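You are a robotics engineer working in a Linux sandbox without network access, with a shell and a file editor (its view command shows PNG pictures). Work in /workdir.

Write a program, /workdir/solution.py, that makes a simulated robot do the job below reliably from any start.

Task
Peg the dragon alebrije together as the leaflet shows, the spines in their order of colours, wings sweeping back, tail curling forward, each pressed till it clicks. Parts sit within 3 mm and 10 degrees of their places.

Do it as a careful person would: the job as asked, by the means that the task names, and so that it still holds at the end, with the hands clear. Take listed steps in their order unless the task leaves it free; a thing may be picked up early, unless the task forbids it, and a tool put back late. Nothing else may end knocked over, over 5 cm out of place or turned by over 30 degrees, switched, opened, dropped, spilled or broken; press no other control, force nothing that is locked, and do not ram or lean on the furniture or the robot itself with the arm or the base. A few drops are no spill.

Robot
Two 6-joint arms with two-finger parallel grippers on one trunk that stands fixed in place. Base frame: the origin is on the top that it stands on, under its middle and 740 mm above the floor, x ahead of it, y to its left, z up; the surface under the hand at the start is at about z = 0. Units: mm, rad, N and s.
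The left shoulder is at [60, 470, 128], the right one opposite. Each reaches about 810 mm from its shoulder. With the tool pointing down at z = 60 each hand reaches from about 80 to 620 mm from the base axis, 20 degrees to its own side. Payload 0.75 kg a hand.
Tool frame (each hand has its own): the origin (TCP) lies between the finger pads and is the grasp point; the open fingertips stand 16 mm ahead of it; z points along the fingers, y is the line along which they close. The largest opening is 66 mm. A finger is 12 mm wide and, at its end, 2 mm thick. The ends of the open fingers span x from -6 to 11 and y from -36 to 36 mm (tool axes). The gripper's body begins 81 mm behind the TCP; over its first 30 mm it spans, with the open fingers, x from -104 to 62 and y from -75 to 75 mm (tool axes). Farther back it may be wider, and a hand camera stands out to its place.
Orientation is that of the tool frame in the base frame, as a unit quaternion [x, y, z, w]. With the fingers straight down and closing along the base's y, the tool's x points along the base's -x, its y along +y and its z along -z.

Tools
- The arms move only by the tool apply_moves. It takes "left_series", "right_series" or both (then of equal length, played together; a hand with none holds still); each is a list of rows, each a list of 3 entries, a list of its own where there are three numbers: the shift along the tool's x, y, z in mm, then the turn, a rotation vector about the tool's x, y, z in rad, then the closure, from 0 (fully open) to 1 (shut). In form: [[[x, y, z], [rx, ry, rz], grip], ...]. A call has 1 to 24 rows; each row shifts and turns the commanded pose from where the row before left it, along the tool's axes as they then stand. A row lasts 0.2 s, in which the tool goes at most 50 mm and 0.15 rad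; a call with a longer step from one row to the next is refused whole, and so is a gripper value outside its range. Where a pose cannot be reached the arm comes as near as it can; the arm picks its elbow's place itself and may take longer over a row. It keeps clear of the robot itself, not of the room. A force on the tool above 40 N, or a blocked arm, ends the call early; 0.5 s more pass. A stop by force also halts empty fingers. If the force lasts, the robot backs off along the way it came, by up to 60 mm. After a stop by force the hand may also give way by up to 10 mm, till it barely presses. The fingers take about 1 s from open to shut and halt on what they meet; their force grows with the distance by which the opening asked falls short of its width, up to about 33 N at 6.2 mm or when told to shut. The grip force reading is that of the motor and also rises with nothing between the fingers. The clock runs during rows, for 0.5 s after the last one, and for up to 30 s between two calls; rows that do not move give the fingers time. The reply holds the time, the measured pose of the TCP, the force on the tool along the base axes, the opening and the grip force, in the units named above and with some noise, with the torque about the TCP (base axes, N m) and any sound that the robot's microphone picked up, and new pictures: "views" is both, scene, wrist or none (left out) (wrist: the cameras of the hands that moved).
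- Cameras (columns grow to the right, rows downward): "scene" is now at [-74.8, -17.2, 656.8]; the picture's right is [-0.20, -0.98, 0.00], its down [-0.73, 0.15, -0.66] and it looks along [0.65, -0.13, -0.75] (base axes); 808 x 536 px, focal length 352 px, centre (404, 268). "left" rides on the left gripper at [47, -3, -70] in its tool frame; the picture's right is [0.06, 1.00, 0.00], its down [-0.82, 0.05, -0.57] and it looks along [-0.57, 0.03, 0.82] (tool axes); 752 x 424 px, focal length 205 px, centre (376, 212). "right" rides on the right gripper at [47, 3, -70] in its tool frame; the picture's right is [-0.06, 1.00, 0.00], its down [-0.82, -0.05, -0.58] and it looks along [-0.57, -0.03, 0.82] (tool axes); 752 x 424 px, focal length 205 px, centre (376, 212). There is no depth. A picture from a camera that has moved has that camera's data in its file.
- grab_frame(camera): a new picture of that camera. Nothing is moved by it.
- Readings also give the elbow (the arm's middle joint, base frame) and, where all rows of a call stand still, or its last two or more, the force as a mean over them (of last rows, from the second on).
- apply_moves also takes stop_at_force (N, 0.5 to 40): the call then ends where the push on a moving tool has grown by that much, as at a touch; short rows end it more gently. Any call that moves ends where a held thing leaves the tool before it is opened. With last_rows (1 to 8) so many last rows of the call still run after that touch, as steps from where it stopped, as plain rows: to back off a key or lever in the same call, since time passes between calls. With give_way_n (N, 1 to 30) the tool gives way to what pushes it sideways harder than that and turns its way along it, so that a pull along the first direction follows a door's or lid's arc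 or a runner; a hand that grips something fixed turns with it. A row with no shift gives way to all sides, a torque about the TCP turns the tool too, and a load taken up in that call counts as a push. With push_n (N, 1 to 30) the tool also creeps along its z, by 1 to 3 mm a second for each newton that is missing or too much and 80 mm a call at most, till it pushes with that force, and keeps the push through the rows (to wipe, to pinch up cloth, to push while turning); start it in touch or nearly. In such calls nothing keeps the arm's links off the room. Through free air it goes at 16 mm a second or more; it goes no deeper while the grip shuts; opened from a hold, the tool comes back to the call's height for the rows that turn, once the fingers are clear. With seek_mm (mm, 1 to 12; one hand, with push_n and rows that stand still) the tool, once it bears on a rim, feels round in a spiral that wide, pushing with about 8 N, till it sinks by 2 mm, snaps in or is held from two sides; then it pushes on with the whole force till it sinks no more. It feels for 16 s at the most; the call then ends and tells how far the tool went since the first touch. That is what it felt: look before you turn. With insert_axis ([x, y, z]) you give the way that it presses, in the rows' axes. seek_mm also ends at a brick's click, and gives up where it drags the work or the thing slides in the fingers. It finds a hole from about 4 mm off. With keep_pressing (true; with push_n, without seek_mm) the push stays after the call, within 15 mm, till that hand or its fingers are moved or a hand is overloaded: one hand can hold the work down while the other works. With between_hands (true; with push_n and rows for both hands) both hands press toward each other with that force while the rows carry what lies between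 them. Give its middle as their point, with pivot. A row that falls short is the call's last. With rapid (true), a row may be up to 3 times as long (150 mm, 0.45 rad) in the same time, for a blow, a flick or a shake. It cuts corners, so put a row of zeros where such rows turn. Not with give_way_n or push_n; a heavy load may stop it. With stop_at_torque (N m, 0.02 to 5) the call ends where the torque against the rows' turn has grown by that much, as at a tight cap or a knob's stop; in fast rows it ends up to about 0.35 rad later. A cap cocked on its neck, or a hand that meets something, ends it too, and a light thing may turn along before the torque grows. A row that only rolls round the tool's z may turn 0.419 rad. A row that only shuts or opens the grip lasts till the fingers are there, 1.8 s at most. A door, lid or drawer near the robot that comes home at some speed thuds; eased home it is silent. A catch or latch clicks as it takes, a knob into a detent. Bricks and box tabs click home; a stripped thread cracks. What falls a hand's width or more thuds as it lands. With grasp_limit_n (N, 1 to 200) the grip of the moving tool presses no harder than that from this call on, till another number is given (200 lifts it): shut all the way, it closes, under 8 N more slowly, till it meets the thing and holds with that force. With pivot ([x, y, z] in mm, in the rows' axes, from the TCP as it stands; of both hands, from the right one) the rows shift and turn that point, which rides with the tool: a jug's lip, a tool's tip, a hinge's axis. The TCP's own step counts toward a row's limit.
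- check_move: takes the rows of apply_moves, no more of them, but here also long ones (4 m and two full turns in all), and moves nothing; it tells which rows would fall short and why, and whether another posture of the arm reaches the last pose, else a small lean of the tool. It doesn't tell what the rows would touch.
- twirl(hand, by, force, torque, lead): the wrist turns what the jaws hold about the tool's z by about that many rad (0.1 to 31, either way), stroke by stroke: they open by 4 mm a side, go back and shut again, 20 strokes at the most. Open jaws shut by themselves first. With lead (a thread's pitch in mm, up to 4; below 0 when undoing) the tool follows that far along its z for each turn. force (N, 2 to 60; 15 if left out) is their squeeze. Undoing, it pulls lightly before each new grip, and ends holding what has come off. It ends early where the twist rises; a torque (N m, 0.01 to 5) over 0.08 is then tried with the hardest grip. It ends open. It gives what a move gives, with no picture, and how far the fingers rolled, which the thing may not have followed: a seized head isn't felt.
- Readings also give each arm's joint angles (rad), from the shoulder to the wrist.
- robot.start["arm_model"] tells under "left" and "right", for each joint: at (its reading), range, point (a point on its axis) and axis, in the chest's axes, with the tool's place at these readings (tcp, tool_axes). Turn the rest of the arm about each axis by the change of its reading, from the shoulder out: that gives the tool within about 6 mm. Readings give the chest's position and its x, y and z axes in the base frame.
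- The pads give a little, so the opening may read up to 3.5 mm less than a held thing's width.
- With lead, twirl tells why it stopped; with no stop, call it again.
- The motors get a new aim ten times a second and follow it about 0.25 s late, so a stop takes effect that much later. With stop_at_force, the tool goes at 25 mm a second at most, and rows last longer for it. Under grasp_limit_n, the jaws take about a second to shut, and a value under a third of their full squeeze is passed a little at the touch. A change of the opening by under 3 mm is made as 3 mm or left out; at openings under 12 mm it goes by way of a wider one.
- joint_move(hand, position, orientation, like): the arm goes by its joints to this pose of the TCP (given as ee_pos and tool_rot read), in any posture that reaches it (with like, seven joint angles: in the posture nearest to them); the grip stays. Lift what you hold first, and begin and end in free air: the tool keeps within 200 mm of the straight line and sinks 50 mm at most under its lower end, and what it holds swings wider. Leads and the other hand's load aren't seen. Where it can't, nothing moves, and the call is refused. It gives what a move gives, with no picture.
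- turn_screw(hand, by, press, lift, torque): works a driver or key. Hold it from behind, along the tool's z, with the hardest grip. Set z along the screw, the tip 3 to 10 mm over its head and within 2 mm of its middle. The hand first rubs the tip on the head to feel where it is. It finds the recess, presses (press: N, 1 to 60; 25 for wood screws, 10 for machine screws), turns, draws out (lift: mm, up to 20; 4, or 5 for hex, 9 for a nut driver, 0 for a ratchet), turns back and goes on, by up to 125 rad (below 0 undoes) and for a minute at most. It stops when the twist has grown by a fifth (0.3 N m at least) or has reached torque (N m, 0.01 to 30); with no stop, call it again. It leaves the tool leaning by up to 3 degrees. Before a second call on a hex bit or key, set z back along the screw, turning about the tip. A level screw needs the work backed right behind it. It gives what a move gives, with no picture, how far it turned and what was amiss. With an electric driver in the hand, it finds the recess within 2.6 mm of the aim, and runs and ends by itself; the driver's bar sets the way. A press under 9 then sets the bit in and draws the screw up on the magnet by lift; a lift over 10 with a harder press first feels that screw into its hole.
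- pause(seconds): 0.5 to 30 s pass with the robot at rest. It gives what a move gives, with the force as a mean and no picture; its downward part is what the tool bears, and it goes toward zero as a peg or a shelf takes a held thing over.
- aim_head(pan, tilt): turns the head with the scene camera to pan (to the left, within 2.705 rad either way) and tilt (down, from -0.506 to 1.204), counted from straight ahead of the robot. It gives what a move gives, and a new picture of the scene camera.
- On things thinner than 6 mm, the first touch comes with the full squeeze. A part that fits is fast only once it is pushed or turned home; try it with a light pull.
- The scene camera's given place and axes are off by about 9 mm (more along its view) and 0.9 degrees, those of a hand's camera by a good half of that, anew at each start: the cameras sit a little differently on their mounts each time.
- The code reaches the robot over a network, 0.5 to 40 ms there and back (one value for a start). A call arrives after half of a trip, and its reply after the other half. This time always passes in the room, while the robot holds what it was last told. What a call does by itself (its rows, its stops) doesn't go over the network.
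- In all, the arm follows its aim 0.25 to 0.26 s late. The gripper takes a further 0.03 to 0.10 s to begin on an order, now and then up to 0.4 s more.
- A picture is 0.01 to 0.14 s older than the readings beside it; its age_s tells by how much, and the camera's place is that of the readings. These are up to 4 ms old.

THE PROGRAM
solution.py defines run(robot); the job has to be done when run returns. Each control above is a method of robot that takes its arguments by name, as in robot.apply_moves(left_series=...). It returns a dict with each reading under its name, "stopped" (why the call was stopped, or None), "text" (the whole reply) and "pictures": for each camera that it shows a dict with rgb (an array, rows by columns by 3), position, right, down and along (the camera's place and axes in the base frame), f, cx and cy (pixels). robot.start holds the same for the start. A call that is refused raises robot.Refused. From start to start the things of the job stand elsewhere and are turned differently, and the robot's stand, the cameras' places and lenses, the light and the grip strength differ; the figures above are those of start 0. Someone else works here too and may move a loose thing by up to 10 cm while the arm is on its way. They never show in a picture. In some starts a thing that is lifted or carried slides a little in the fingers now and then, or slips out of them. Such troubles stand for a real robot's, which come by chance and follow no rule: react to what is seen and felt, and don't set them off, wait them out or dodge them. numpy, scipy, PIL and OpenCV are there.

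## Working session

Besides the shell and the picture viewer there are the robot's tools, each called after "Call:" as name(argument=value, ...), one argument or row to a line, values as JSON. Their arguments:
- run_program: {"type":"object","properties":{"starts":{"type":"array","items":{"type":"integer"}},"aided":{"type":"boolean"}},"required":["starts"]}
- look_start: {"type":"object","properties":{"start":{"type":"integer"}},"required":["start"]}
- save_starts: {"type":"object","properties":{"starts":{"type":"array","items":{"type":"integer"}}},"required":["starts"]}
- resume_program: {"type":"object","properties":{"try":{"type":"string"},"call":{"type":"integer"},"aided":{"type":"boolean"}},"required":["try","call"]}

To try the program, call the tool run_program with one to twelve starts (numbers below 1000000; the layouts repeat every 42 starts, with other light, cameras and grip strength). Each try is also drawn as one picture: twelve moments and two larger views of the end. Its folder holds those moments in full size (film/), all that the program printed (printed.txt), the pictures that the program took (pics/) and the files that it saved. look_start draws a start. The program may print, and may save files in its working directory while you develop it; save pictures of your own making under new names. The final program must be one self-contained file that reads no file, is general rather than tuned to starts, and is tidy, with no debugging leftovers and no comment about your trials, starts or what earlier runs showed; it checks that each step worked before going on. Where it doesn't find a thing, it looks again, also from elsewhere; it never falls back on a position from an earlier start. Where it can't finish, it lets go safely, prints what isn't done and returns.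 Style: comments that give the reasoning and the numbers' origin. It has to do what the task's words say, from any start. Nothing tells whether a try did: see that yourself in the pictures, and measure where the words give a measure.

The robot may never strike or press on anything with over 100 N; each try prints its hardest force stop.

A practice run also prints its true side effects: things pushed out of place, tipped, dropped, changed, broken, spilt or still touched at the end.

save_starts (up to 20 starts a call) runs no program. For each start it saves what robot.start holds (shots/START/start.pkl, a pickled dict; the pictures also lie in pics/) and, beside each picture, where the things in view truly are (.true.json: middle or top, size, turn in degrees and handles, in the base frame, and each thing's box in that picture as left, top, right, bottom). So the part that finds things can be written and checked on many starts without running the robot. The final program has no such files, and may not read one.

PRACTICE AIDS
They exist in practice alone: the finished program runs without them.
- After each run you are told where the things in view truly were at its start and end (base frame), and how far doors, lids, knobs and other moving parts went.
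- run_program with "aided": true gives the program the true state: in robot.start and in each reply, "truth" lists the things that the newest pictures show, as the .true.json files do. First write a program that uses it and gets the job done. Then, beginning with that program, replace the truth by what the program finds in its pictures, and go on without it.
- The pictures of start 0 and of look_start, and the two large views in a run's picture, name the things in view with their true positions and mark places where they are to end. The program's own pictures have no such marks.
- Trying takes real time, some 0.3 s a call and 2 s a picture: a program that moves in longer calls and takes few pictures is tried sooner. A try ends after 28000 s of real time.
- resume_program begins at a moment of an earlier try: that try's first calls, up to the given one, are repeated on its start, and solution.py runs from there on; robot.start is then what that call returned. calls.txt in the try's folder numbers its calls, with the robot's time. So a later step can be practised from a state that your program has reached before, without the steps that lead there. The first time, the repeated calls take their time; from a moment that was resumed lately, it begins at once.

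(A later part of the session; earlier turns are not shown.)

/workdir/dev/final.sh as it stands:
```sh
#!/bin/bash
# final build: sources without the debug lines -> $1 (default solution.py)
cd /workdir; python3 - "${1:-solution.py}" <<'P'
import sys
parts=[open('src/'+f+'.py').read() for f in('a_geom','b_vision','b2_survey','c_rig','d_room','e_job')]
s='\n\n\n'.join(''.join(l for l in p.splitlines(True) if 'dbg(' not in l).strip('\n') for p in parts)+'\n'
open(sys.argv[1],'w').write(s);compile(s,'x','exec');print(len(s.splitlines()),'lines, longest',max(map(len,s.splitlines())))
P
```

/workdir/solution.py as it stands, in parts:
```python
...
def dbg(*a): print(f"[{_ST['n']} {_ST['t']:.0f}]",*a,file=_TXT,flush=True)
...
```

Call:
run_program(
  starts=[1117,1120,2041,2044],
  aided=true,
)

```text
start 1117: the program ran to its end; ended at 884 s after 628 calls; force stops 0; side effects: none; picture: runs/116_start1117/film.png
truly, at the start (base frame, mm): dragon body middle [282.0, 15.0, 62.0], turned 154.0 degrees; red spine middle [261.0, 338.0, 28.0], turned -80.0 degrees; orange spine middle [206.0, 303.0, 31.0], turned -80.0 degrees; yellow spine middle [277.0, 239.0, 34.0], turned -80.0 degrees; green spine middle [222.0, 205.0, 35.0], turned -80.0 degrees; blue spine middle [197.0, 353.0, 34.0], turned -80.0 degrees; purple spine middle [269.0, 289.0, 31.0], turned -80.0 degrees; pink spine middle [214.0, 254.0, 28.0], turned -80.0 degrees; white horn middle [236.0, -290.0, 34.0], turned -116.0 degrees; yellow ear middle [279.0, -200.0, 39.0], turned -116.0 degrees; orange wing middle [301.0, -246.0, 56.0], turned -116.0 degrees; white horn middle [214.0, -335.0, 34.0], turned -116.0 degrees; yellow ear middle [257.0, -245.0, 39.0], turned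 -116.0 degrees; orange wing middle [337.0, -264.0, 56.0], turned -116.0 degrees; green tail middle [276.0, -356.0, 63.0], turned -116.0 degrees; wing drying board middle [278.0, -283.0, 9.0], turned -116.0 degrees
truly, at the end (base frame, mm): dragon body middle [278.0, -70.0, 62.0], turned 167.0 degrees; red spine middle [314.0, -79.0, 96.0], turned 167.0 degrees; orange spine middle [291.0, -73.0, 101.0], turned 167.0 degrees; yellow spine middle [267.0, -67.0, 104.0], turned 167.0 degrees; green spine middle [243.0, -62.0, 105.0], turned 167.0 degrees; blue spine middle [219.0, -56.0, 103.0], turned 167.0 degrees; purple spine middle [195.0, -50.0, 99.0], turned 167.0 degrees; pink spine middle [171.0, -45.0, 94.0], turned 166.0 degrees; white horn middle [393.0, -111.0, 137.0], turned 165.0 degrees; yellow ear middle [356.0, -109.0, 145.0], turned 167.0 degrees; orange wing middle [268.0, -38.0, 125.0], turned 167.0 degrees; white horn middle [399.0, -85.0, 137.0], turned 167.0 degrees; yellow ear middle [366.0, -70.0, 145.0], turned 167.0 degrees; orange wing middle [255.0, -94.0, 125.0], turned 166.0 degrees; green tail middle [127.0, -34.0, 124.0], turned 167.0 degrees; wing drying board middle [281.0, -277.0, 9.0], turned -116.0 degrees
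All parts have clicked home.

start 1120: the program ran to its end; ended at 900 s after 633 calls; force stops 0; side effects: none; picture: runs/116_start1120/film.png
truly, at the start (base frame, mm): dragon body middle [280.0, -55.0, 62.0], turned 136.0 degrees; red spine middle [371.0, 329.0, 28.0], turned -123.0 degrees; orange spine middle [307.0, 340.0, 31.0], turned -123.0 degrees; yellow spine middle [317.0, 245.0, 34.0], turned -123.0 degrees; green spine middle [253.0, 256.0, 35.0], turned -123.0 degrees; blue spine middle [334.0, 382.0, 34.0], turned -123.0 degrees; purple spine middle [344.0, 287.0, 31.0], turned -123.0 degrees; pink spine middle [280.0, 298.0, 28.0], turned -123.0 degrees; white horn middle [213.0, -439.0, 34.0], turned -65.0 degrees; yellow ear middle [170.0, -349.0, 39.0], turned -65.0 degrees; orange wing middle [220.0, -361.0, 56.0], turned -65.0 degrees; white horn middle [234.0, -484.0, 34.0], turned -65.0 degrees; yellow ear middle [192.0, -394.0, 39.0], turned -65.0 degrees; orange wing middle [257.0, -344.0, 56.0], turned -65.0 degrees; green tail middle [289.0, -450.0, 63.0], turned -65.0 degrees; wing drying board middle [234.0, -402.0, 9.0], turned -65.0 degrees
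truly, at the end (base frame, mm): dragon body middle [240.0, -47.0, 62.0], turned 144.0 degrees; red spine middle [270.0, -69.0, 96.0], turned 144.0 degrees; orange spine middle [250.0, -55.0, 101.0], turned 144.0 degrees; yellow spine middle [230.0, -40.0, 104.0], turned 144.0 degrees; green spine middle [211.0, -26.0, 105.0], turned 145.0 degrees; blue spine middle [191.0, -11.0, 103.0], turned 144.0 degrees; purple spine middle [171.0, 3.0, 99.0], turned 144.0 degrees; pink spine middle [151.0, 18.0, 94.0], turned 144.0 degrees; white horn middle [330.0, -130.0, 137.0], turned 145.0 degrees; yellow ear middle [297.0, -114.0, 145.0], turned 144.0 degrees; orange wing middle [244.0, -14.0, 125.0], turned 143.0 degrees; white horn middle [346.0, -108.0, 137.0], turned 143.0 degrees; yellow ear middle [321.0, -81.0, 145.0], turned 145.0 degrees; orange wing middle [209.0, -61.0, 125.0], turned 144.0 degrees; green tail middle [115.0, 45.0, 124.0], turned 144.0 degrees; wing drying board middle [250.0, -396.0, 9.0], turned -65.0 degrees
All parts have clicked home.

start 2041: the program ran to its end; ended at 853 s after 601 calls; force stops 0; side effects: none; picture: runs/116_start2041/film.png
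truly, at the start (base frame, mm): dragon body middle [282.0, 15.0, 62.0], turned 154.0 degrees; red spine middle [261.0, 338.0, 28.0], turned -80.0 degrees; orange spine middle [206.0, 303.0, 31.0], turned -80.0 degrees; yellow spine middle [277.0, 239.0, 34.0], turned -80.0 degrees; green spine middle [222.0, 205.0, 35.0], turned -80.0 degrees; blue spine middle [197.0, 353.0, 34.0], turned -80.0 degrees; purple spine middle [269.0, 289.0, 31.0], turned -80.0 degrees; pink spine middle [214.0, 254.0, 28.0], turned -80.0 degrees; white horn middle [236.0, -290.0, 34.0], turned -116.0 degrees; yellow ear middle [279.0, -200.0, 39.0], turned -116.0 degrees; orange wing middle [301.0, -246.0, 56.0], turned -116.0 degrees; white horn middle [214.0, -335.0, 34.0], turned -116.0 degrees; yellow ear middle [257.0, -245.0, 39.0], turned -116.0 degrees; orange wing middle [337.0, -264.0, 56.0], turned -116.0 degrees; green tail middle [276.0, -356.0, 63.0], turned -116.0 degrees; spine drying board middle [239.0, 284.0, 9.0], turned -80.0 degrees
truly, at the end (base frame, mm): dragon body middle [278.0, -71.0, 62.0], turned 165.0 degrees; red spine middle [315.0, -80.0, 96.0], turned 165.0 degrees; orange spine middle [291.0, -74.0, 101.0], turned 165.0 degrees; yellow spine middle [267.0, -68.0, 104.0], turned 165.0 degrees; green spine middle [244.0, -62.0, 105.0], turned 165.0 degrees; blue spine middle [220.0, -55.0, 103.0], turned 165.0 degrees; purple spine middle [196.0, -49.0, 99.0], turned 165.0 degrees; pink spine middle [173.0, -43.0, 94.0], turned 165.0 degrees; white horn middle [392.0, -115.0, 137.0], turned 162.0 degrees; yellow ear middle [356.0, -112.0, 145.0], turned 165.0 degrees; orange wing middle [270.0, -39.0, 125.0], turned 165.0 degrees; white horn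 middle [399.0, -89.0, 137.0], turned 169.0 degrees; yellow ear middle [366.0, -74.0, 145.0], turned 165.0 degrees; orange wing middle [255.0, -94.0, 125.0], turned 165.0 degrees; green tail middle [129.0, -31.0, 124.0], turned 165.0 degrees; wing drying board middle [282.0, -277.0, 9.0], turned -117.0 degrees
All parts have clicked home.

start 2044: the program ran to its end; ended at 877 s after 615 calls; force stops 0; side effects: none; picture: runs/116_start2044/film.png
truly, at the start (base frame, mm): dragon body middle [280.0, -55.0, 62.0], turned 136.0 degrees; red spine middle [371.0, 329.0, 28.0], turned -123.0 degrees; orange spine middle [307.0, 340.0, 31.0], turned -123.0 degrees; yellow spine middle [317.0, 245.0, 34.0], turned -123.0 degrees; green spine middle [253.0, 256.0, 35.0], turned -123.0 degrees; blue spine middle [334.0, 382.0, 34.0], turned -123.0 degrees; purple spine middle [344.0, 287.0, 31.0], turned -123.0 degrees; pink spine middle [280.0, 298.0, 28.0], turned -123.0 degrees; white horn middle [213.0, -439.0, 34.0], turned -65.0 degrees; yellow ear middle [170.0, -349.0, 39.0], turned -65.0 degrees; orange wing middle [220.0, -361.0, 56.0], turned -65.0 degrees; white horn middle [234.0, -484.0, 34.0], turned -65.0 degrees; yellow ear middle [192.0, -394.0, 39.0], turned -65.0 degrees; orange wing middle [257.0, -344.0, 56.0], turned -65.0 degrees; green tail middle [290.0, -450.0, 63.0], turned -65.0 degrees; wing drying board middle [234.0, -402.0, 9.0], turned -65.0 degrees
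truly, at the end (base frame, mm): dragon body middle [235.0, -50.0, 62.0], turned 142.0 degrees; red spine middle [265.0, -73.0, 96.0], turned 142.0 degrees; orange spine middle [246.0, -58.0, 101.0], turned 142.0 degrees; yellow spine middle [226.0, -43.0, 104.0], turned 142.0 degrees; green spine middle [207.0, -28.0, 105.0], turned 142.0 degrees; blue spine middle [187.0, -14.0, 103.0], turned 142.0 degrees; purple spine middle [168.0, 1.0, 99.0], turned 142.0 degrees; pink spine middle [149.0, 16.0, 94.0], turned 142.0 degrees; white horn middle [323.0, -135.0, 137.0], turned 145.0 degrees; yellow ear middle [291.0, -118.0, 145.0], turned 142.0 degrees; orange wing middle [240.0, -17.0, 125.0], turned 142.0 degrees; white horn middle [340.0, -114.0, 137.0], turned 147.0 degrees; yellow ear middle [315.0, -87.0, 145.0], turned 143.0 degrees; orange wing middle [205.0, -63.0, 125.0], turned 142.0 degrees; green tail middle [113.0, 44.0, 124.0], turned 142.0 degrees; wing drying board middle [248.0, -397.0, 9.0], turned -64.0 degrees
All parts have clicked home.
```

```bash
cd /workdir; python3 - <<'EOF'
import re,glob,numpy as np
for pat in ('111_*','116_*'):
    H=[eval(m) for f in glob.glob(f'runs/{pat}/dbg.txt') for m in re.findall(r'hover (\[\[.*?\]\])',open(f,errors='ignore').read())]
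    print(pat,len(H),'attempts',np.mean([len(h) for h in H]).round(2),'first z',np.percentile([h[0][2] for h in H],[0,2,50,98,100]).round(1),'last xy',np.percentile([np.hypot(*h[-1][:2]) for h in H],[50,95,100]).round(1))
EOF
bash dev/final.sh && grep -c -E "dbg|_LOG|truth" solution.py; grep -n -i -E "#.*\b(trial|tried|try|runs?|starts|debug|todo|earlier|seed|layout)\b" solution.py | cut -c1-150; grep -n -E "open\(|pickle|import " solution.py; rm -rf tmp/src_117; cp -r src tmp/src_117; cp solution.py tmp/solution_117.py; sed -n 1,30p solution.py
```

```text
111_* 160 attempts 2.05 first z [-8.1 -5.3 -0.2  5.3 10.7] last xy [0.5 0.9 1.7]
116_* 154 attempts 2.31 first z [-12.4  -6.3  -0.3   6.   10. ] last xy [0.5 1.  1.6]
2296 lines, longest 120
0
9:import cv2
10:import numpy as np
11:from scipy import ndimage
12:from scipy.optimize import linear_sum_assignment, minimize
13:from scipy.spatial.transform import Rotation
"""Pegs the dragon alebrije together in the leaflet's order: seven spines, horns, ears, tail, wings.

The head camera finds the dragon, the two drying boards and the leaflet. The arms' readings are
millimetres and degrees off, so every hand picture also feeds a filter that learns these errors.
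Each part is drawn from its board, set into its slot by sight and feel, and pressed until the
microphone hears its click. Where a slot is out of reach, the dragon is first slid nearer.
A part that has swung in the fingers or fallen is taken by its peg and handed over into a proper grip.
"""
import cv2
import numpy as np
from scipy import ndimage
from scipy.optimize import linear_sum_assignment, minimize
from scipy.spatial.transform import Rotation

# ---------------------------------------------------------------------------
# Frames: 4 x 4 matrices, in mm and rad.
# ---------------------------------------------------------------------------


def frame(axes=np.eye(3), origin=(0, 0, 0)):
    T = np.eye(4)
    T[:3, :3], T[:3, 3] = axes, origin
    return T


def shift(x=0.0, y=0.0, z=0.0):
    return frame(origin=(x, y, z))


def turn(x=0.0, y=0.0, z=0.0):
```

Call:
run_program(
  starts=[1123,1124,1125,1126,1127,1128,1129,1130,1131,1132,1133,1134],
)

```text
start 1123: the program ran to its end; ended at 845 s after 589 calls; force stops 0; side effects: none; picture: runs/117_start1123/film.png
truly, at the start (base frame, mm): dragon body middle [236.0, -104.0, 62.0], turned 50.0 degrees; red spine middle [458.0, 277.0, 28.0], turned -115.0 degrees; orange spine middle [393.0, 280.0, 31.0], turned -115.0 degrees; yellow spine middle [416.0, 187.0, 34.0], turned -115.0 degrees; green spine middle [351.0, 189.0, 35.0], turned -115.0 degrees; blue spine middle [414.0, 325.0, 34.0], turned -115.0 degrees; purple spine middle [437.0, 232.0, 31.0], turned -115.0 degrees; pink spine middle [372.0, 235.0, 28.0], turned -115.0 degrees; white horn middle [279.0, -431.0, 34.0], turned -98.0 degrees; yellow ear middle [293.0, -332.0, 39.0], turned -98.0 degrees; orange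 wing middle [328.0, -369.0, 56.0], turned -98.0 degrees; white horn middle [272.0, -480.0, 34.0], turned -98.0 degrees; yellow ear middle [286.0, -381.0, 39.0], turned -98.0 degrees; orange wing middle [368.0, -375.0, 56.0], turned -98.0 degrees; green tail middle [337.0, -482.0, 63.0], turned -98.0 degrees; wing drying board middle [317.0, -411.0, 9.0], turned -98.0 degrees
truly, at the end (base frame, mm): dragon body middle [132.0, -99.0, 62.0], turned 56.0 degrees; red spine middle [111.0, -130.0, 96.0], turned 55.0 degrees; orange spine middle [124.0, -110.0, 101.0], turned 56.0 degrees; yellow spine middle [138.0, -90.0, 104.0], turned 56.0 degrees; green spine middle [152.0, -69.0, 105.0], turned 56.0 degrees; blue spine middle [166.0, -49.0, 103.0], turned 56.0 degrees; purple spine middle [179.0, -29.0, 99.0], turned 56.0 degrees; pink spine middle [193.0, -8.0, 94.0], turned 56.0 degrees; white horn middle [52.0, -192.0, 137.0], turned 53.0 degrees; yellow ear middle [67.0, -159.0, 145.0], turned 56.0 degrees; orange wing middle [165.0, -102.0, 125.0], turned 56.0 degrees; white horn middle [75.0, -207.0, 137.0], turned 51.0 degrees; yellow ear middle [100.0, -181.0, 145.0], turned 56.0 degrees; orange wing middle [117.0, -69.0, 125.0], turned 56.0 degrees; green tail middle [219.0, 29.0, 124.0], turned 55.0 degrees; wing drying board middle [317.0, -409.0, 9.0], turned -97.0 degrees
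All parts have clicked home.

start 1124: the program ran to its end; ended at 890 s after 649 calls; force stops 0; side effects: none; picture: runs/117_start1124/film.png
truly, at the start (base frame, mm): dragon body middle [324.0, -4.0, 62.0], turned -117.0 degrees; red spine middle [310.0, 429.0, 28.0], turned -62.0 degrees; orange spine middle [268.0, 378.0, 31.0], turned -62.0 degrees; yellow spine middle [357.0, 340.0, 34.0], turned -62.0 degrees; green spine middle [315.0, 290.0, 35.0], turned -62.0 degrees; blue spine middle [245.0, 422.0, 34.0], turned -62.0 degrees; purple spine middle [333.0, 384.0, 31.0], turned -62.0 degrees; pink spine middle [292.0, 334.0, 28.0], turned -62.0 degrees; white horn middle [428.0, -380.0, 34.0], turned -58.0 degrees; yellow ear middle [376.0, -295.0, 39.0], turned -58.0 degrees; orange wing middle [427.0, -302.0, 56.0], turned -58.0 degrees; white horn middle [455.0, -423.0, 34.0], turned -58.0 degrees; yellow ear middle [402.0, -338.0, 39.0], turned -58.0 degrees; orange wing middle [461.0, -281.0, 56.0], turned -58.0 degrees; green tail middle [506.0, -382.0, 63.0], turned -58.0 degrees; wing drying board middle [445.0, -341.0, 9.0], turned -58.0 degrees
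truly, at the end (base frame, mm): dragon body middle [228.0, -69.0, 62.0], turned -178.0 degrees; red spine middle [266.0, -68.0, 96.0], turned -178.0 degrees; orange spine middle [241.0, -69.0, 101.0], turned -178.0 degrees; yellow spine middle [217.0, -70.0, 104.0], turned -178.0 degrees; green spine middle [192.0, -70.0, 105.0], turned -179.0 degrees; blue spine middle [168.0, -71.0, 103.0], turned -178.0 degrees; purple spine middle [143.0, -72.0, 99.0], turned -178.0 degrees; pink spine middle [119.0, -73.0, 94.0], turned -178.0 degrees; white horn middle [350.0, -79.0, 137.0], turned -179.0 degrees; yellow ear middle [314.0, -87.0, 145.0], turned -178.0 degrees; orange wing middle [211.0, -41.0, 125.0], turned -178.0 degrees; white horn middle [349.0, -52.0, 137.0], turned 177.0 degrees; yellow ear middle [313.0, -47.0, 145.0], turned -178.0 degrees; orange wing middle [212.0, -99.0, 125.0], turned -178.0 degrees; green tail middle [73.0, -74.0, 124.0], turned -177.0 degrees; spine drying board middle [312.0, 369.0, 9.0], turned -62.0 degrees
All parts have clicked home.

start 1125: the program ran to its end; ended at 815 s after 568 calls; force stops 0; side effects: none; picture: runs/117_start1125/film.png
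truly, at the start (base frame, mm): dragon body middle [203.0, -15.0, 62.0], turned 66.0 degrees; red spine middle [382.0, 374.0, 28.0], turned -114.0 degrees; orange spine middle [317.0, 376.0, 31.0], turned -114.0 degrees; yellow spine middle [342.0, 283.0, 34.0], turned -114.0 degrees; green spine middle [277.0, 284.0, 35.0], turned -114.0 degrees; blue spine middle [337.0, 421.0, 34.0], turned -114.0 degrees; purple spine middle [362.0, 329.0, 31.0], turned -114.0 degrees; pink spine middle [297.0, 330.0, 28.0], turned -114.0 degrees; white horn middle [197.0, -360.0, 34.0], turned -67.0 degrees; yellow ear middle [159.0, -268.0, 39.0], turned -67.0 degrees; orange wing middle [208.0, -282.0, 56.0], turned -67.0 degrees; white horn middle [216.0, -407.0, 34.0], turned -67.0 degrees; yellow ear middle [178.0, -314.0, 39.0], turned -67.0 degrees; orange wing middle [245.0, -267.0, 56.0], turned -67.0 degrees; green tail middle [274.0, -374.0, 63.0], turned -67.0 degrees; wing drying board middle [220.0, -324.0, 9.0], turned -67.0 degrees
truly, at the end (base frame, mm): dragon body middle [146.0, -110.0, 62.0], turned 50.0 degrees; red spine middle [122.0, -139.0, 96.0], turned 50.0 degrees; orange spine middle [137.0, -120.0, 101.0], turned 49.0 degrees; yellow spine middle [153.0, -101.0, 104.0], turned 50.0 degrees; green spine middle [169.0, -83.0, 105.0], turned 50.0 degrees; blue spine middle [185.0, -64.0, 103.0], turned 50.0 degrees; purple spine middle [201.0, -45.0, 99.0], turned 50.0 degrees; pink spine middle [216.0, -27.0, 94.0], turned 50.0 degrees; white horn middle [57.0, -194.0, 137.0], turned 50.0 degrees; yellow ear middle [75.0, -163.0, 145.0], turned 50.0 degrees; orange wing middle [179.0, -116.0, 125.0], turned 50.0 degrees; white horn middle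 [78.0, -212.0, 137.0], turned 51.0 degrees; yellow ear middle [106.0, -189.0, 145.0], turned 50.0 degrees; orange wing middle [134.0, -79.0, 125.0], turned 50.0 degrees; green tail middle [246.0, 8.0, 124.0], turned 49.0 degrees; spine drying board middle [341.0, 339.0, 9.0], turned -114.0 degrees
All parts have clicked home.

start 1126: the program ran to its end; ended at 913 s after 627 calls; force stops 0; side effects: none; picture: runs/117_start1126/film.png
truly, at the start (base frame, mm): dragon body middle [249.0, 49.0, 62.0], turned -129.0 degrees; red spine middle [313.0, 409.0, 28.0], turned -88.0 degrees; orange spine middle [255.0, 382.0, 31.0], turned -88.0 degrees; yellow spine middle [318.0, 310.0, 34.0], turned -88.0 degrees; green spine middle [259.0, 282.0, 35.0], turned -88.0 degrees; blue spine middle [252.0, 432.0, 34.0], turned -88.0 degrees; purple spine middle [316.0, 360.0, 31.0], turned -88.0 degrees; pink spine middle [257.0, 332.0, 28.0], turned -88.0 degrees; white horn middle [292.0, -344.0, 34.0], turned -79.0 degrees; yellow ear middle [272.0, -246.0, 39.0], turned -79.0 degrees; orange wing middle [318.0, -270.0, 56.0], turned -79.0 degrees; white horn middle [301.0, -393.0, 34.0], turned -79.0 degrees; yellow ear middle [282.0, -295.0, 39.0], turned -79.0 degrees; orange wing middle [357.0, -262.0, 56.0], turned -79.0 degrees; green tail middle [364.0, -373.0, 63.0], turned -79.0 degrees; leaflet middle [572.0, 55.0, 133.0], turned -105.0 degrees
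truly, at the end (base frame, mm): dragon body middle [230.0, -72.0, 62.0], turned -176.0 degrees; red spine middle [267.0, -69.0, 96.0], turned -176.0 degrees; orange spine middle [243.0, -71.0, 101.0], turned -176.0 degrees; yellow spine middle [218.0, -73.0, 104.0], turned -176.0 degrees; green spine middle [194.0, -74.0, 105.0], turned -176.0 degrees; blue spine middle [169.0, -76.0, 103.0], turned -177.0 degrees; purple spine middle [145.0, -78.0, 99.0], turned -176.0 degrees; pink spine middle [120.0, -79.0, 94.0], turned -176.0 degrees; white horn middle [352.0, -77.0, 137.0], turned -177.0 degrees; yellow ear middle [316.0, -86.0, 145.0], turned -176.0 degrees; orange wing middle [211.0, -44.0, 125.0], turned -176.0 degrees; white horn middle [350.0, -50.0, 137.0], turned -177.0 degrees; yellow ear middle [314.0, -46.0, 145.0], turned -176.0 degrees; orange wing middle [215.0, -102.0, 125.0], turned -176.0 degrees; green tail middle [75.0, -83.0, 124.0], turned -176.0 degrees; spine drying board middle [285.0, 359.0, 9.0], turned -88.0 degrees
All parts have clicked home.

start 1127: the program ran to its end; ended at 840 s after 592 calls; force stops 0; side effects: none; picture: runs/117_start1127/film.png
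truly, at the start (base frame, mm): dragon body middle [251.0, 52.0, 62.0], turned -47.0 degrees; red spine middle [344.0, 408.0, 28.0], turned -68.0 degrees; orange spine middle [297.0, 363.0, 31.0], turned -68.0 degrees; yellow spine middle [381.0, 315.0, 34.0], turned -68.0 degrees; green spine middle [334.0, 270.0, 35.0], turned -68.0 degrees; blue spine middle [279.0, 409.0, 34.0], turned -68.0 degrees; purple spine middle [362.0, 362.0, 31.0], turned -68.0 degrees; pink spine middle [316.0, 316.0, 28.0], turned -68.0 degrees; white horn middle [240.0, -310.0, 34.0], turned -99.0 degrees; yellow ear middle [256.0, -211.0, 39.0], turned -99.0 degrees; orange wing middle [290.0, -249.0, 56.0], turned -99.0 degrees; white horn middle [232.0, -359.0, 34.0], turned -99.0 degrees; yellow ear middle [248.0, -261.0, 39.0], turned -99.0 degrees; orange wing middle [330.0, -256.0, 56.0], turned -99.0 degrees; green tail middle [297.0, -362.0, 63.0], turned -99.0 degrees; spine drying board middle [334.0, 350.0, 9.0], turned -68.0 degrees
truly, at the end (base frame, mm): dragon body middle [120.0, -107.0, 62.0], turned 66.0 degrees; red spine middle [105.0, -141.0, 96.0], turned 66.0 degrees; orange spine middle [115.0, -119.0, 101.0], turned 66.0 degrees; yellow spine middle [125.0, -97.0, 104.0], turned 66.0 degrees; green spine middle [135.0, -74.0, 105.0], turned 66.0 degrees; blue spine middle [145.0, -52.0, 103.0], turned 66.0 degrees; purple spine middle [155.0, -30.0, 99.0], turned 66.0 degrees; pink spine middle [165.0, -7.0, 94.0], turned 66.0 degrees; white horn middle [58.0, -212.0, 137.0], turned 68.0 degrees; yellow ear middle [67.0, -177.0, 145.0], turned 66.0 degrees; orange wing middle [153.0, -104.0, 125.0], turned 66.0 degrees; white horn middle [82.0,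 -223.0, 137.0], turned 65.0 degrees; yellow ear middle [103.0, -193.0, 145.0], turned 66.0 degrees; orange wing middle [100.0, -80.0, 125.0], turned 66.0 degrees; green tail middle [184.0, 34.0, 124.0], turned 65.0 degrees; spine drying board middle [337.0, 350.0, 9.0], turned -68.0 degrees
All parts have clicked home.

start 1128: the program ran to its end; ended at 858 s after 611 calls; force stops 0; side effects: none; picture: runs/117_start1128/film.png
truly, at the start (base frame, mm): dragon body middle [239.0, -75.0, 62.0], turned -4.0 degrees; red spine middle [504.0, 242.0, 28.0], turned -120.0 degrees; orange spine middle [439.0, 251.0, 31.0], turned -120.0 degrees; yellow spine middle [453.0, 156.0, 34.0], turned -120.0 degrees; green spine middle [389.0, 164.0, 35.0], turned -120.0 degrees; blue spine middle [464.0, 294.0, 34.0], turned -120.0 degrees; purple spine middle [478.0, 199.0, 31.0], turned -120.0 degrees; pink spine middle [414.0, 208.0, 28.0], turned -120.0 degrees; white horn middle [270.0, -496.0, 34.0], turned -76.0 degrees; yellow ear middle [246.0, -399.0, 39.0], turned -76.0 degrees; orange wing middle [292.0, -420.0, 56.0], turned -76.0 degrees; white horn middle [282.0, -544.0, 34.0], turned -76.0 degrees; yellow ear middle [258.0, -447.0, 39.0], turned -76.0 degrees; orange wing middle [331.0, -410.0, 56.0], turned -76.0 degrees; green tail middle [343.0, -521.0, 63.0], turned -76.0 degrees; wing drying board middle [298.0, -463.0, 9.0], turned -76.0 degrees
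truly, at the end (base frame, mm): dragon body middle [127.0, -116.0, 62.0], turned 66.0 degrees; red spine middle [111.0, -151.0, 96.0], turned 66.0 degrees; orange spine middle [121.0, -128.0, 101.0], turned 66.0 degrees; yellow spine middle [131.0, -106.0, 104.0], turned 66.0 degrees; green spine middle [141.0, -84.0, 105.0], turned 66.0 degrees; blue spine middle [151.0, -61.0, 103.0], turned 66.0 degrees; purple spine middle [161.0, -39.0, 99.0], turned 66.0 degrees; pink spine middle [171.0, -16.0, 94.0], turned 66.0 degrees; white horn middle [65.0, -222.0, 137.0], turned 66.0 degrees; yellow ear middle [73.0, -186.0, 145.0], turned 66.0 degrees; orange wing middle [160.0, -113.0, 125.0], turned 66.0 degrees; white horn middle [89.0, -233.0, 137.0], turned 68.0 degrees; yellow ear middle [110.0, -203.0, 145.0], turned 66.0 degrees; orange wing middle [107.0, -89.0, 125.0], turned 66.0 degrees; green tail middle [190.0, 25.0, 124.0], turned 66.0 degrees; wing drying board middle [305.0, -459.0, 9.0], turned -77.0 degrees
All parts have clicked home.

start 1129: the program ran to its end; ended at 977 s after 644 calls; force stops 0; side effects: none; picture: runs/117_start1129/film.png
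truly, at the start (base frame, mm): dragon body middle [276.0, -99.0, 62.0], turned -127.0 degrees; red spine middle [276.0, 280.0, 28.0], turned -53.0 degrees; orange spine middle [243.0, 224.0, 31.0], turned -53.0 degrees; yellow spine middle [336.0, 200.0, 34.0], turned -53.0 degrees; green spine middle [303.0, 144.0, 35.0], turned -53.0 degrees; blue spine middle [213.0, 264.0, 34.0], turned -53.0 degrees; purple spine middle [306.0, 240.0, 31.0], turned -53.0 degrees; pink spine middle [273.0, 184.0, 28.0], turned -53.0 degrees; white horn middle [328.0, -444.0, 34.0], turned -79.0 degrees; yellow ear middle [309.0, -346.0, 39.0], turned -79.0 degrees; orange wing middle [354.0, -370.0, 56.0], turned -79.0 degrees; white horn middle [338.0, -493.0, 34.0], turned -79.0 degrees; yellow ear middle [318.0, -395.0, 39.0], turned -79.0 degrees; orange wing middle [394.0, -362.0, 56.0], turned -79.0 degrees; green tail middle [400.0, -473.0, 63.0], turned -79.0 degrees; spine drying board middle [282.0, 222.0, 9.0], turned -53.0 degrees
truly, at the end (base frame, mm): dragon body middle [241.0, -53.0, 62.0], turned 147.0 degrees; red spine middle [272.0, -74.0, 96.0], turned 147.0 degrees; orange spine middle [252.0, -60.0, 101.0], turned 147.0 degrees; yellow spine middle [231.0, -47.0, 104.0], turned 147.0 degrees; green spine middle [211.0, -33.0, 105.0], turned 147.0 degrees; blue spine middle [190.0, -20.0, 103.0], turned 147.0 degrees; purple spine middle [170.0, -6.0, 99.0], turned 146.0 degrees; pink spine middle [150.0, 7.0, 94.0], turned 147.0 degrees; white horn middle [335.0, -131.0, 137.0], turned 149.0 degrees; yellow ear middle [301.0, -117.0, 145.0], turned 146.0 degrees; orange wing middle [243.0, -20.0, 125.0], turned 147.0 degrees; white horn middle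 [350.0, -109.0, 137.0], turned 147.0 degrees; yellow ear middle [323.0, -84.0, 145.0], turned 147.0 degrees; orange wing middle [211.0, -68.0, 125.0], turned 146.0 degrees; green tail middle [112.0, 32.0, 124.0], turned 147.0 degrees; wing drying board middle [360.0, -411.0, 9.0], turned -78.0 degrees
tail: the tail has shifted in the fingers
All parts have clicked home.

start 1130: the program ran to its end; ended at 1002 s after 669 calls; force stops 0; side effects: none; picture: runs/117_start1130/film.png
truly, at the start (base frame, mm): dragon body middle [314.0, 95.0, 62.0], turned -161.0 degrees; red spine middle [295.0, 435.0, 28.0], turned -54.0 degrees; orange spine middle [262.0, 379.0, 31.0], turned -54.0 degrees; yellow spine middle [355.0, 355.0, 34.0], turned -54.0 degrees; green spine middle [321.0, 299.0, 35.0], turned -54.0 degrees; blue spine middle [232.0, 420.0, 34.0], turned -54.0 degrees; purple spine middle [325.0, 395.0, 31.0], turned -54.0 degrees; pink spine middle [292.0, 339.0, 28.0], turned -54.0 degrees; white horn middle [237.0, -349.0, 34.0], turned -67.0 degrees; yellow ear middle [198.0, -257.0, 39.0], turned -67.0 degrees; orange wing middle [248.0, -271.0, 56.0], turned -67.0 degrees; white horn middle [256.0, -395.0, 34.0], turned -67.0 degrees; yellow ear middle [218.0, -303.0, 39.0], turned -67.0 degrees; orange wing middle [284.0, -256.0, 56.0], turned -67.0 degrees; green tail middle [313.0, -363.0, 63.0], turned -67.0 degrees; spine drying board middle [301.0, 377.0, 9.0], turned -54.0 degrees
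truly, at the end (base frame, mm): dragon body middle [327.0, -86.0, 62.0], turned 155.0 degrees; red spine middle [361.0, -102.0, 96.0], turned 155.0 degrees; orange spine middle [339.0, -91.0, 101.0], turned 155.0 degrees; yellow spine middle [316.0, -81.0, 104.0], turned 155.0 degrees; green spine middle [294.0, -71.0, 105.0], turned 155.0 degrees; blue spine middle [272.0, -60.0, 103.0], turned 155.0 degrees; purple spine middle [250.0, -50.0, 99.0], turned 155.0 degrees; pink spine middle [227.0, -40.0, 94.0], turned 155.0 degrees; white horn middle [431.0, -149.0, 137.0], turned 157.0 degrees; yellow ear middle [396.0, -140.0, 145.0], turned 155.0 degrees; orange wing middle [324.0, -53.0, 125.0], turned 155.0 degrees; white horn middle [443.0, -125.0, 137.0], turned 157.0 degrees; yellow ear middle [413.0, -104.0, 145.0], turned 155.0 degrees; orange wing middle [300.0, -105.0, 125.0], turned 155.0 degrees; green tail middle [186.0, -21.0, 124.0], turned 155.0 degrees; spine drying board middle [304.0, 377.0, 9.0], turned -54.0 degrees
the left camera did not make out its fingers, its board and the dragon
the left camera did not make out its fingers, its board and the dragon
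the left camera did not make out its fingers, its board and the dragon
the left camera did not make out its fingers, its board and the dragon
All parts have clicked home.

start 1131: the program ran to its end; ended at 973 s after 664 calls; force stops 0; side effects: none; picture: runs/117_start1131/film.png
truly, at the start (base frame, mm): dragon body middle [241.0, -72.0, 62.0], turned -158.0 degrees; red spine middle [353.0, 280.0, 28.0], turned -126.0 degrees; orange spine middle [290.0, 295.0, 31.0], turned -126.0 degrees; yellow spine middle [294.0, 199.0, 34.0], turned -126.0 degrees; green spine middle [231.0, 214.0, 35.0], turned -126.0 degrees; blue spine middle [319.0, 335.0, 34.0], turned -126.0 degrees; purple spine middle [324.0, 239.0, 31.0], turned -126.0 degrees; pink spine middle [260.0, 254.0, 28.0], turned -126.0 degrees; white horn middle [352.0, -370.0, 34.0], turned -70.0 degrees; yellow ear middle [318.0, -276.0, 39.0], turned -70.0 degrees; orange wing middle [366.0, -293.0, 56.0], turned -70.0 degrees; white horn middle [369.0, -417.0, 34.0], turned -70.0 degrees; yellow ear middle [335.0, -323.0, 39.0], turned -70.0 degrees; orange wing middle [404.0, -279.0, 56.0], turned -70.0 degrees; green tail middle [427.0, -388.0, 63.0], turned -70.0 degrees; leaflet middle [586.0, 135.0, 133.0], turned -76.0 degrees
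truly, at the end (base frame, mm): dragon body middle [239.0, -49.0, 62.0], turned 147.0 degrees; red spine middle [271.0, -70.0, 96.0], turned 147.0 degrees; orange spine middle [250.0, -56.0, 101.0], turned 147.0 degrees; yellow spine middle [230.0, -43.0, 104.0], turned 147.0 degrees; green spine middle [209.0, -30.0, 105.0], turned 147.0 degrees; blue spine middle [189.0, -16.0, 103.0], turned 147.0 degrees; purple spine middle [168.0, -3.0, 99.0], turned 147.0 degrees; pink spine middle [148.0, 10.0, 94.0], turned 147.0 degrees; white horn middle [334.0, -127.0, 137.0], turned 148.0 degrees; yellow ear middle [300.0, -113.0, 145.0], turned 147.0 degrees; orange wing middle [241.0, -16.0, 125.0], turned 148.0 degrees; white horn middle [349.0, -104.0, 137.0], turned 153.0 degrees; yellow ear middle [322.0, -79.0, 145.0], turned 147.0 degrees; orange wing middle [210.0, -64.0, 125.0], turned 147.0 degrees; green tail middle [110.0, 35.0, 124.0], turned 147.0 degrees; wing drying board middle [376.0, -334.0, 9.0], turned -70.0 degrees
tail: the tail has shifted in the fingers
All parts have clicked home.

start 1132: the program ran to its end; ended at 877 s after 597 calls; force stops 0; side effects: none; picture: runs/117_start1132/film.png
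truly, at the start (base frame, mm): dragon body middle [232.0, 41.0, 62.0], turned 147.0 degrees; red spine middle [263.0, 423.0, 28.0], turned -100.0 degrees; orange spine middle [199.0, 408.0, 31.0], turned -100.0 degrees; yellow spine middle [246.0, 324.0, 34.0], turned -100.0 degrees; green spine middle [182.0, 310.0, 35.0], turned -100.0 degrees; blue spine middle [208.0, 458.0, 34.0], turned -100.0 degrees; purple spine middle [254.0, 373.0, 31.0], turned -100.0 degrees; pink spine middle [191.0, 359.0, 28.0], turned -100.0 degrees; white horn middle [177.0, -262.0, 34.0], turned -126.0 degrees; yellow ear middle [235.0, -180.0, 39.0], turned -126.0 degrees; orange wing middle [249.0, -230.0, 56.0], turned -126.0 degrees; white horn middle [148.0, -302.0, 34.0], turned -126.0 degrees; yellow ear middle [206.0, -221.0, 39.0], turned -126.0 degrees; orange wing middle [281.0, -253.0, 56.0], turned -126.0 degrees; green tail middle [205.0, -334.0, 63.0], turned -126.0 degrees; spine drying board middle [225.0, 379.0, 9.0], turned -100.0 degrees
truly, at the end (base frame, mm): dragon body middle [238.0, -9.0, 62.0], turned 159.0 degrees; red spine middle [273.0, -23.0, 96.0], turned 159.0 degrees; orange spine middle [250.0, -14.0, 101.0], turned 159.0 degrees; yellow spine middle [227.0, -5.0, 104.0], turned 159.0 degrees; green spine middle [204.0, 3.0, 105.0], turned 159.0 degrees; blue spine middle [181.0, 12.0, 103.0], turned 159.0 degrees; purple spine middle [158.0, 21.0, 99.0], turned 159.0 degrees; pink spine middle [135.0, 30.0, 94.0], turned 159.0 degrees; white horn middle [346.0, -66.0, 137.0], turned 161.0 degrees; yellow ear middle [310.0, -59.0, 145.0], turned 159.0 degrees; orange wing middle [233.0, 24.0, 125.0], turned 159.0 degrees; white horn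 middle [356.0, -40.0, 137.0], turned 161.0 degrees; yellow ear middle [325.0, -21.0, 145.0], turned 159.0 degrees; orange wing middle [212.0, -31.0, 125.0], turned 159.0 degrees; green tail middle [93.0, 46.0, 124.0], turned 160.0 degrees; spine drying board middle [242.0, 378.0, 9.0], turned -99.0 degrees
All parts have clicked home.

start 1133: the program ran to its end; ended at 910 s after 618 calls; force stops 0; side effects: none; picture: runs/117_start1133/film.png
truly, at the start (base frame, mm): dragon body middle [221.0, -112.0, 62.0], turned -69.0 degrees; red spine middle [411.0, 265.0, 28.0], turned -103.0 degrees; orange spine middle [347.0, 254.0, 31.0], turned -103.0 degrees; yellow spine middle [389.0, 168.0, 34.0], turned -103.0 degrees; green spine middle [325.0, 156.0, 35.0], turned -103.0 degrees; blue spine middle [358.0, 303.0, 34.0], turned -103.0 degrees; purple spine middle [400.0, 216.0, 31.0], turned -103.0 degrees; pink spine middle [336.0, 205.0, 28.0], turned -103.0 degrees; white horn middle [273.0, -438.0, 34.0], turned -115.0 degrees; yellow ear middle [316.0, -348.0, 39.0], turned -115.0 degrees; orange wing middle [338.0, -394.0, 56.0], turned -115.0 degrees; white horn middle [251.0, -483.0, 34.0], turned -115.0 degrees; yellow ear middle [294.0, -393.0, 39.0], turned -115.0 degrees; orange wing middle [374.0, -411.0, 56.0], turned -115.0 degrees; green tail middle [313.0, -504.0, 63.0], turned -115.0 degrees; wing drying board middle [315.0, -431.0, 9.0], turned -115.0 degrees
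truly, at the end (base frame, mm): dragon body middle [143.0, -101.0, 62.0], turned 51.0 degrees; red spine middle [119.0, -130.0, 96.0], turned 50.0 degrees; orange spine middle [135.0, -111.0, 101.0], turned 51.0 degrees; yellow spine middle [150.0, -92.0, 104.0], turned 51.0 degrees; green spine middle [166.0, -73.0, 105.0], turned 51.0 degrees; blue spine middle [181.0, -54.0, 103.0], turned 50.0 degrees; purple spine middle [197.0, -35.0, 99.0], turned 51.0 degrees; pink spine middle [212.0, -16.0, 94.0], turned 51.0 degrees; white horn middle [55.0, -186.0, 137.0], turned 49.0 degrees; yellow ear middle [73.0, -154.0, 145.0], turned 51.0 degrees; orange wing middle [176.0, -107.0, 125.0], turned 51.0 degrees; white horn middle [76.0, -203.0, 137.0], turned 51.0 degrees; yellow ear middle [104.0, -180.0, 145.0], turned 51.0 degrees; orange wing middle [131.0, -70.0, 125.0], turned 51.0 degrees; green tail middle [241.0, 19.0, 124.0], turned 51.0 degrees; wing drying board middle [318.0, -429.0, 9.0], turned -116.0 degrees
All parts have clicked home.

start 1134: the program ran to its end; ended at 902 s after 618 calls; force stops 0; side effects: none; picture: runs/117_start1134/film.png
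truly, at the start (base frame, mm): dragon body middle [364.0, -81.0, 62.0], turned 84.0 degrees; red spine middle [256.0, 304.0, 28.0], turned -65.0 degrees; orange spine middle [212.0, 256.0, 31.0], turned -65.0 degrees; yellow spine middle [298.0, 213.0, 34.0], turned -65.0 degrees; green spine middle [254.0, 165.0, 35.0], turned -65.0 degrees; blue spine middle [191.0, 301.0, 34.0], turned -65.0 degrees; purple spine middle [277.0, 258.0, 31.0], turned -65.0 degrees; pink spine middle [233.0, 210.0, 28.0], turned -65.0 degrees; white horn middle [274.0, -415.0, 34.0], turned -75.0 degrees; yellow ear middle [248.0, -319.0, 39.0], turned -75.0 degrees; orange wing middle [295.0, -340.0, 56.0], turned -75.0 degrees; white horn middle [287.0, -464.0, 34.0], turned -75.0 degrees; yellow ear middle [261.0, -367.0, 39.0], turned -75.0 degrees; orange wing middle [333.0, -329.0, 56.0], turned -75.0 degrees; green tail middle [348.0, -439.0, 63.0], turned -75.0 degrees; wing drying board middle [301.0, -382.0, 9.0], turned -75.0 degrees
truly, at the end (base frame, mm): dragon body middle [189.0, -87.0, 62.0], turned 22.0 degrees; red spine middle [154.0, -101.0, 96.0], turned 22.0 degrees; orange spine middle [177.0, -92.0, 101.0], turned 22.0 degrees; yellow spine middle [200.0, -82.0, 104.0], turned 22.0 degrees; green spine middle [222.0, -73.0, 105.0], turned 22.0 degrees; blue spine middle [245.0, -64.0, 103.0], turned 22.0 degrees; purple spine middle [268.0, -54.0, 99.0], turned 23.0 degrees; pink spine middle [290.0, -45.0, 94.0], turned 23.0 degrees; white horn middle [72.0, -121.0, 137.0], turned 21.0 degrees; yellow ear middle [102.0, -101.0, 145.0], turned 23.0 degrees; orange wing middle [215.0, -107.0, 125.0], turned 23.0 degrees; white horn middle [82.0,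 -146.0, 137.0], turned 23.0 degrees; yellow ear middle [118.0, -138.0, 145.0], turned 23.0 degrees; orange wing middle [193.0, -54.0, 125.0], turned 22.0 degrees; green tail middle [332.0, -28.0, 124.0], turned 22.0 degrees; wing drying board middle [303.0, -379.0, 9.0], turned -75.0 degrees
All parts have clicked home.
```

```bash
cd /workdir && cmp solution.py tmp/solution_117.py && echo same && diff -rq src tmp/src_117; ls runs/117_start1130 runs/117_start1130/pics | head -80; head -30 runs/117_start1130/printed.txt
```

```text
same
runs/117_start1130:
calls.txt
film
film.png
pics
printed.txt
solution.py

runs/117_start1130/pics:
000_left.json
000_left.png
000_right.json
000_right.png
000_scene.json
000_scene.png
004_scene.json
004_scene.png
005_left.json
005_left.png
006_left.json
006_left.png
008_left.json
008_left.png
010_left.json
010_left.png
013_left.json
013_left.png
016_left.json
016_left.png
019_scene.json
019_scene.png
020_left.json
020_left.png
021_left.json
021_left.png
023_left.json
023_left.png
025_left.json
025_left.png
028_left.json
028_left.png
031_left.json
031_left.png
034_scene.json
034_scene.png
035_left.json
035_left.png
036_left.json
036_left.png
038_left.json
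038_left.png
040_left.json
040_left.png
043_left.json
043_left.png
046_left.json
046_left.png
049_scene.json
049_scene.png
050_left.json
050_left.png
051_left.json
051_left.png
053_left.json
053_left.png
055_left.json
055_left.png
058_left.json
058_left.png
061_left.json
061_left.png
064_scene.json
064_scene.png
065_left.json
065_left.png
066_left.json
066_left.png
067_left.json
067_left.png
070_left.json
the left camera did not make out its fingers, its board and the dragon
the left camera did not make out its fingers, its board and the dragon
the left camera did not make out its fingers, its board and the dragon
the left camera did not make out its fingers, its board and the dragon
All parts have clicked home.
```

```bash
cd /workdir && grep -n "def " src/e_job.py | head -100; wc -l src/*
```

```text
16:def aim(point, yaw, pitch, distance):
22:def gripped(T, grasp, tool):
31:    def __init__(self, robot):
40:    def other(self, arm):
43:    def arm_for(self, part):
46:    def on_board(self, board):
49:    def empty_sockets(self, board):
52:    def dragon_balls(self, D, parts=None):
56:    def board_balls(self, board):
60:    def tall_balls(self):
63:    def all_balls(self, arm):
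69:    def rough_place(self, view, cues, thing, around, within, swing):
79:    def survey(self):
104:    def observe(self, arm, thing, picture=None):
129:    def travel(self, arm, goal, look=False):
131:        def raised(T):
160:    def park(self, arm):
165:    def look_at(self, arm, point, yaw, pitch, distance):
176:    def across(self, arm, T):
183:    def calibrate(self, rough, aside):
218:    def sort_spines(self, boards):
232:    def has_moved(self, thing, before):
242:    def prepare(self):
269:    def needs_hold(self, part):
273:    def grasps(self, part):
276:    def best_grasp(self, part, D, arm=None):
299:    def plan_room(self, part, margin, squeeze=0):
305:        def reach(stage, D):
312:        def beyond(D):
315:        def wanted(D, dead_end):
321:        def fault(D):
339:    def slide(self, arm, grasp, poses):
368:    def make_room(self, part):
394:    def locate(self, arm, thing, *guesses):
406:    def approach(self, arm, thing, goal):
421:    def check_grip(self, part):
426:    def check_hold(self, arm, picture):
439:    def grip(self, part, grasp):
443:        def target(height):
466:    def draw_out(self, arm):
494:    def pick(self, part):
519:    def depth(self, part):
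524:    def insert(self, part):
528:        def target(x, y, height):
564:    def slant(self, part):
571:    def push(self, part, forces, floor, slant=0.0, plumb=False):
598:    def take_horn(self, part, height):
610:    def turn_horn(self, part, angle):
626:    def turn_back(self, part):
639:    def press_on_cone(self, part):
643:        def target(height):
654:    def press_on_top(self, part):
658:        def target(height, lean):
681:    def hold_down(self, arm):
701:    def mount(self, part):
724:    def meet(self, first, options):
750:    def seize(self, arm, target, width, feel=False):
772:    def take_peg(self, arm, part, T, faces):
783:    def hand_over(self, part):
803:    def relieve(self, part):
818:    def lay_down(self, part):
835:    def face(self, view, part, afar=False):
844:    def inspect(self, part, middle):
859:    def find_fallen(self, part):
879:    def free_grasp(self, part, grasps, low, wanted):
884:        def room(arm, grasp):
896:    def fetch(self, part, eye, faces, points):
917:    def pick_up(self, part):
927:    def regain(self, part):
949:    def get_clear(self):
954:    def recover(self):
965:    def persist(self, part):
980:    def assemble(self):
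988:    def let_go(self):
993:    def work(self):
1003:def run(robot):
    72 src/a_geom.py
    99 src/b2_survey.py
   391 src/b_vision.py
   323 src/c_rig.py
   451 src/d_room.py
  1004 src/e_job.py
  2340 total
```

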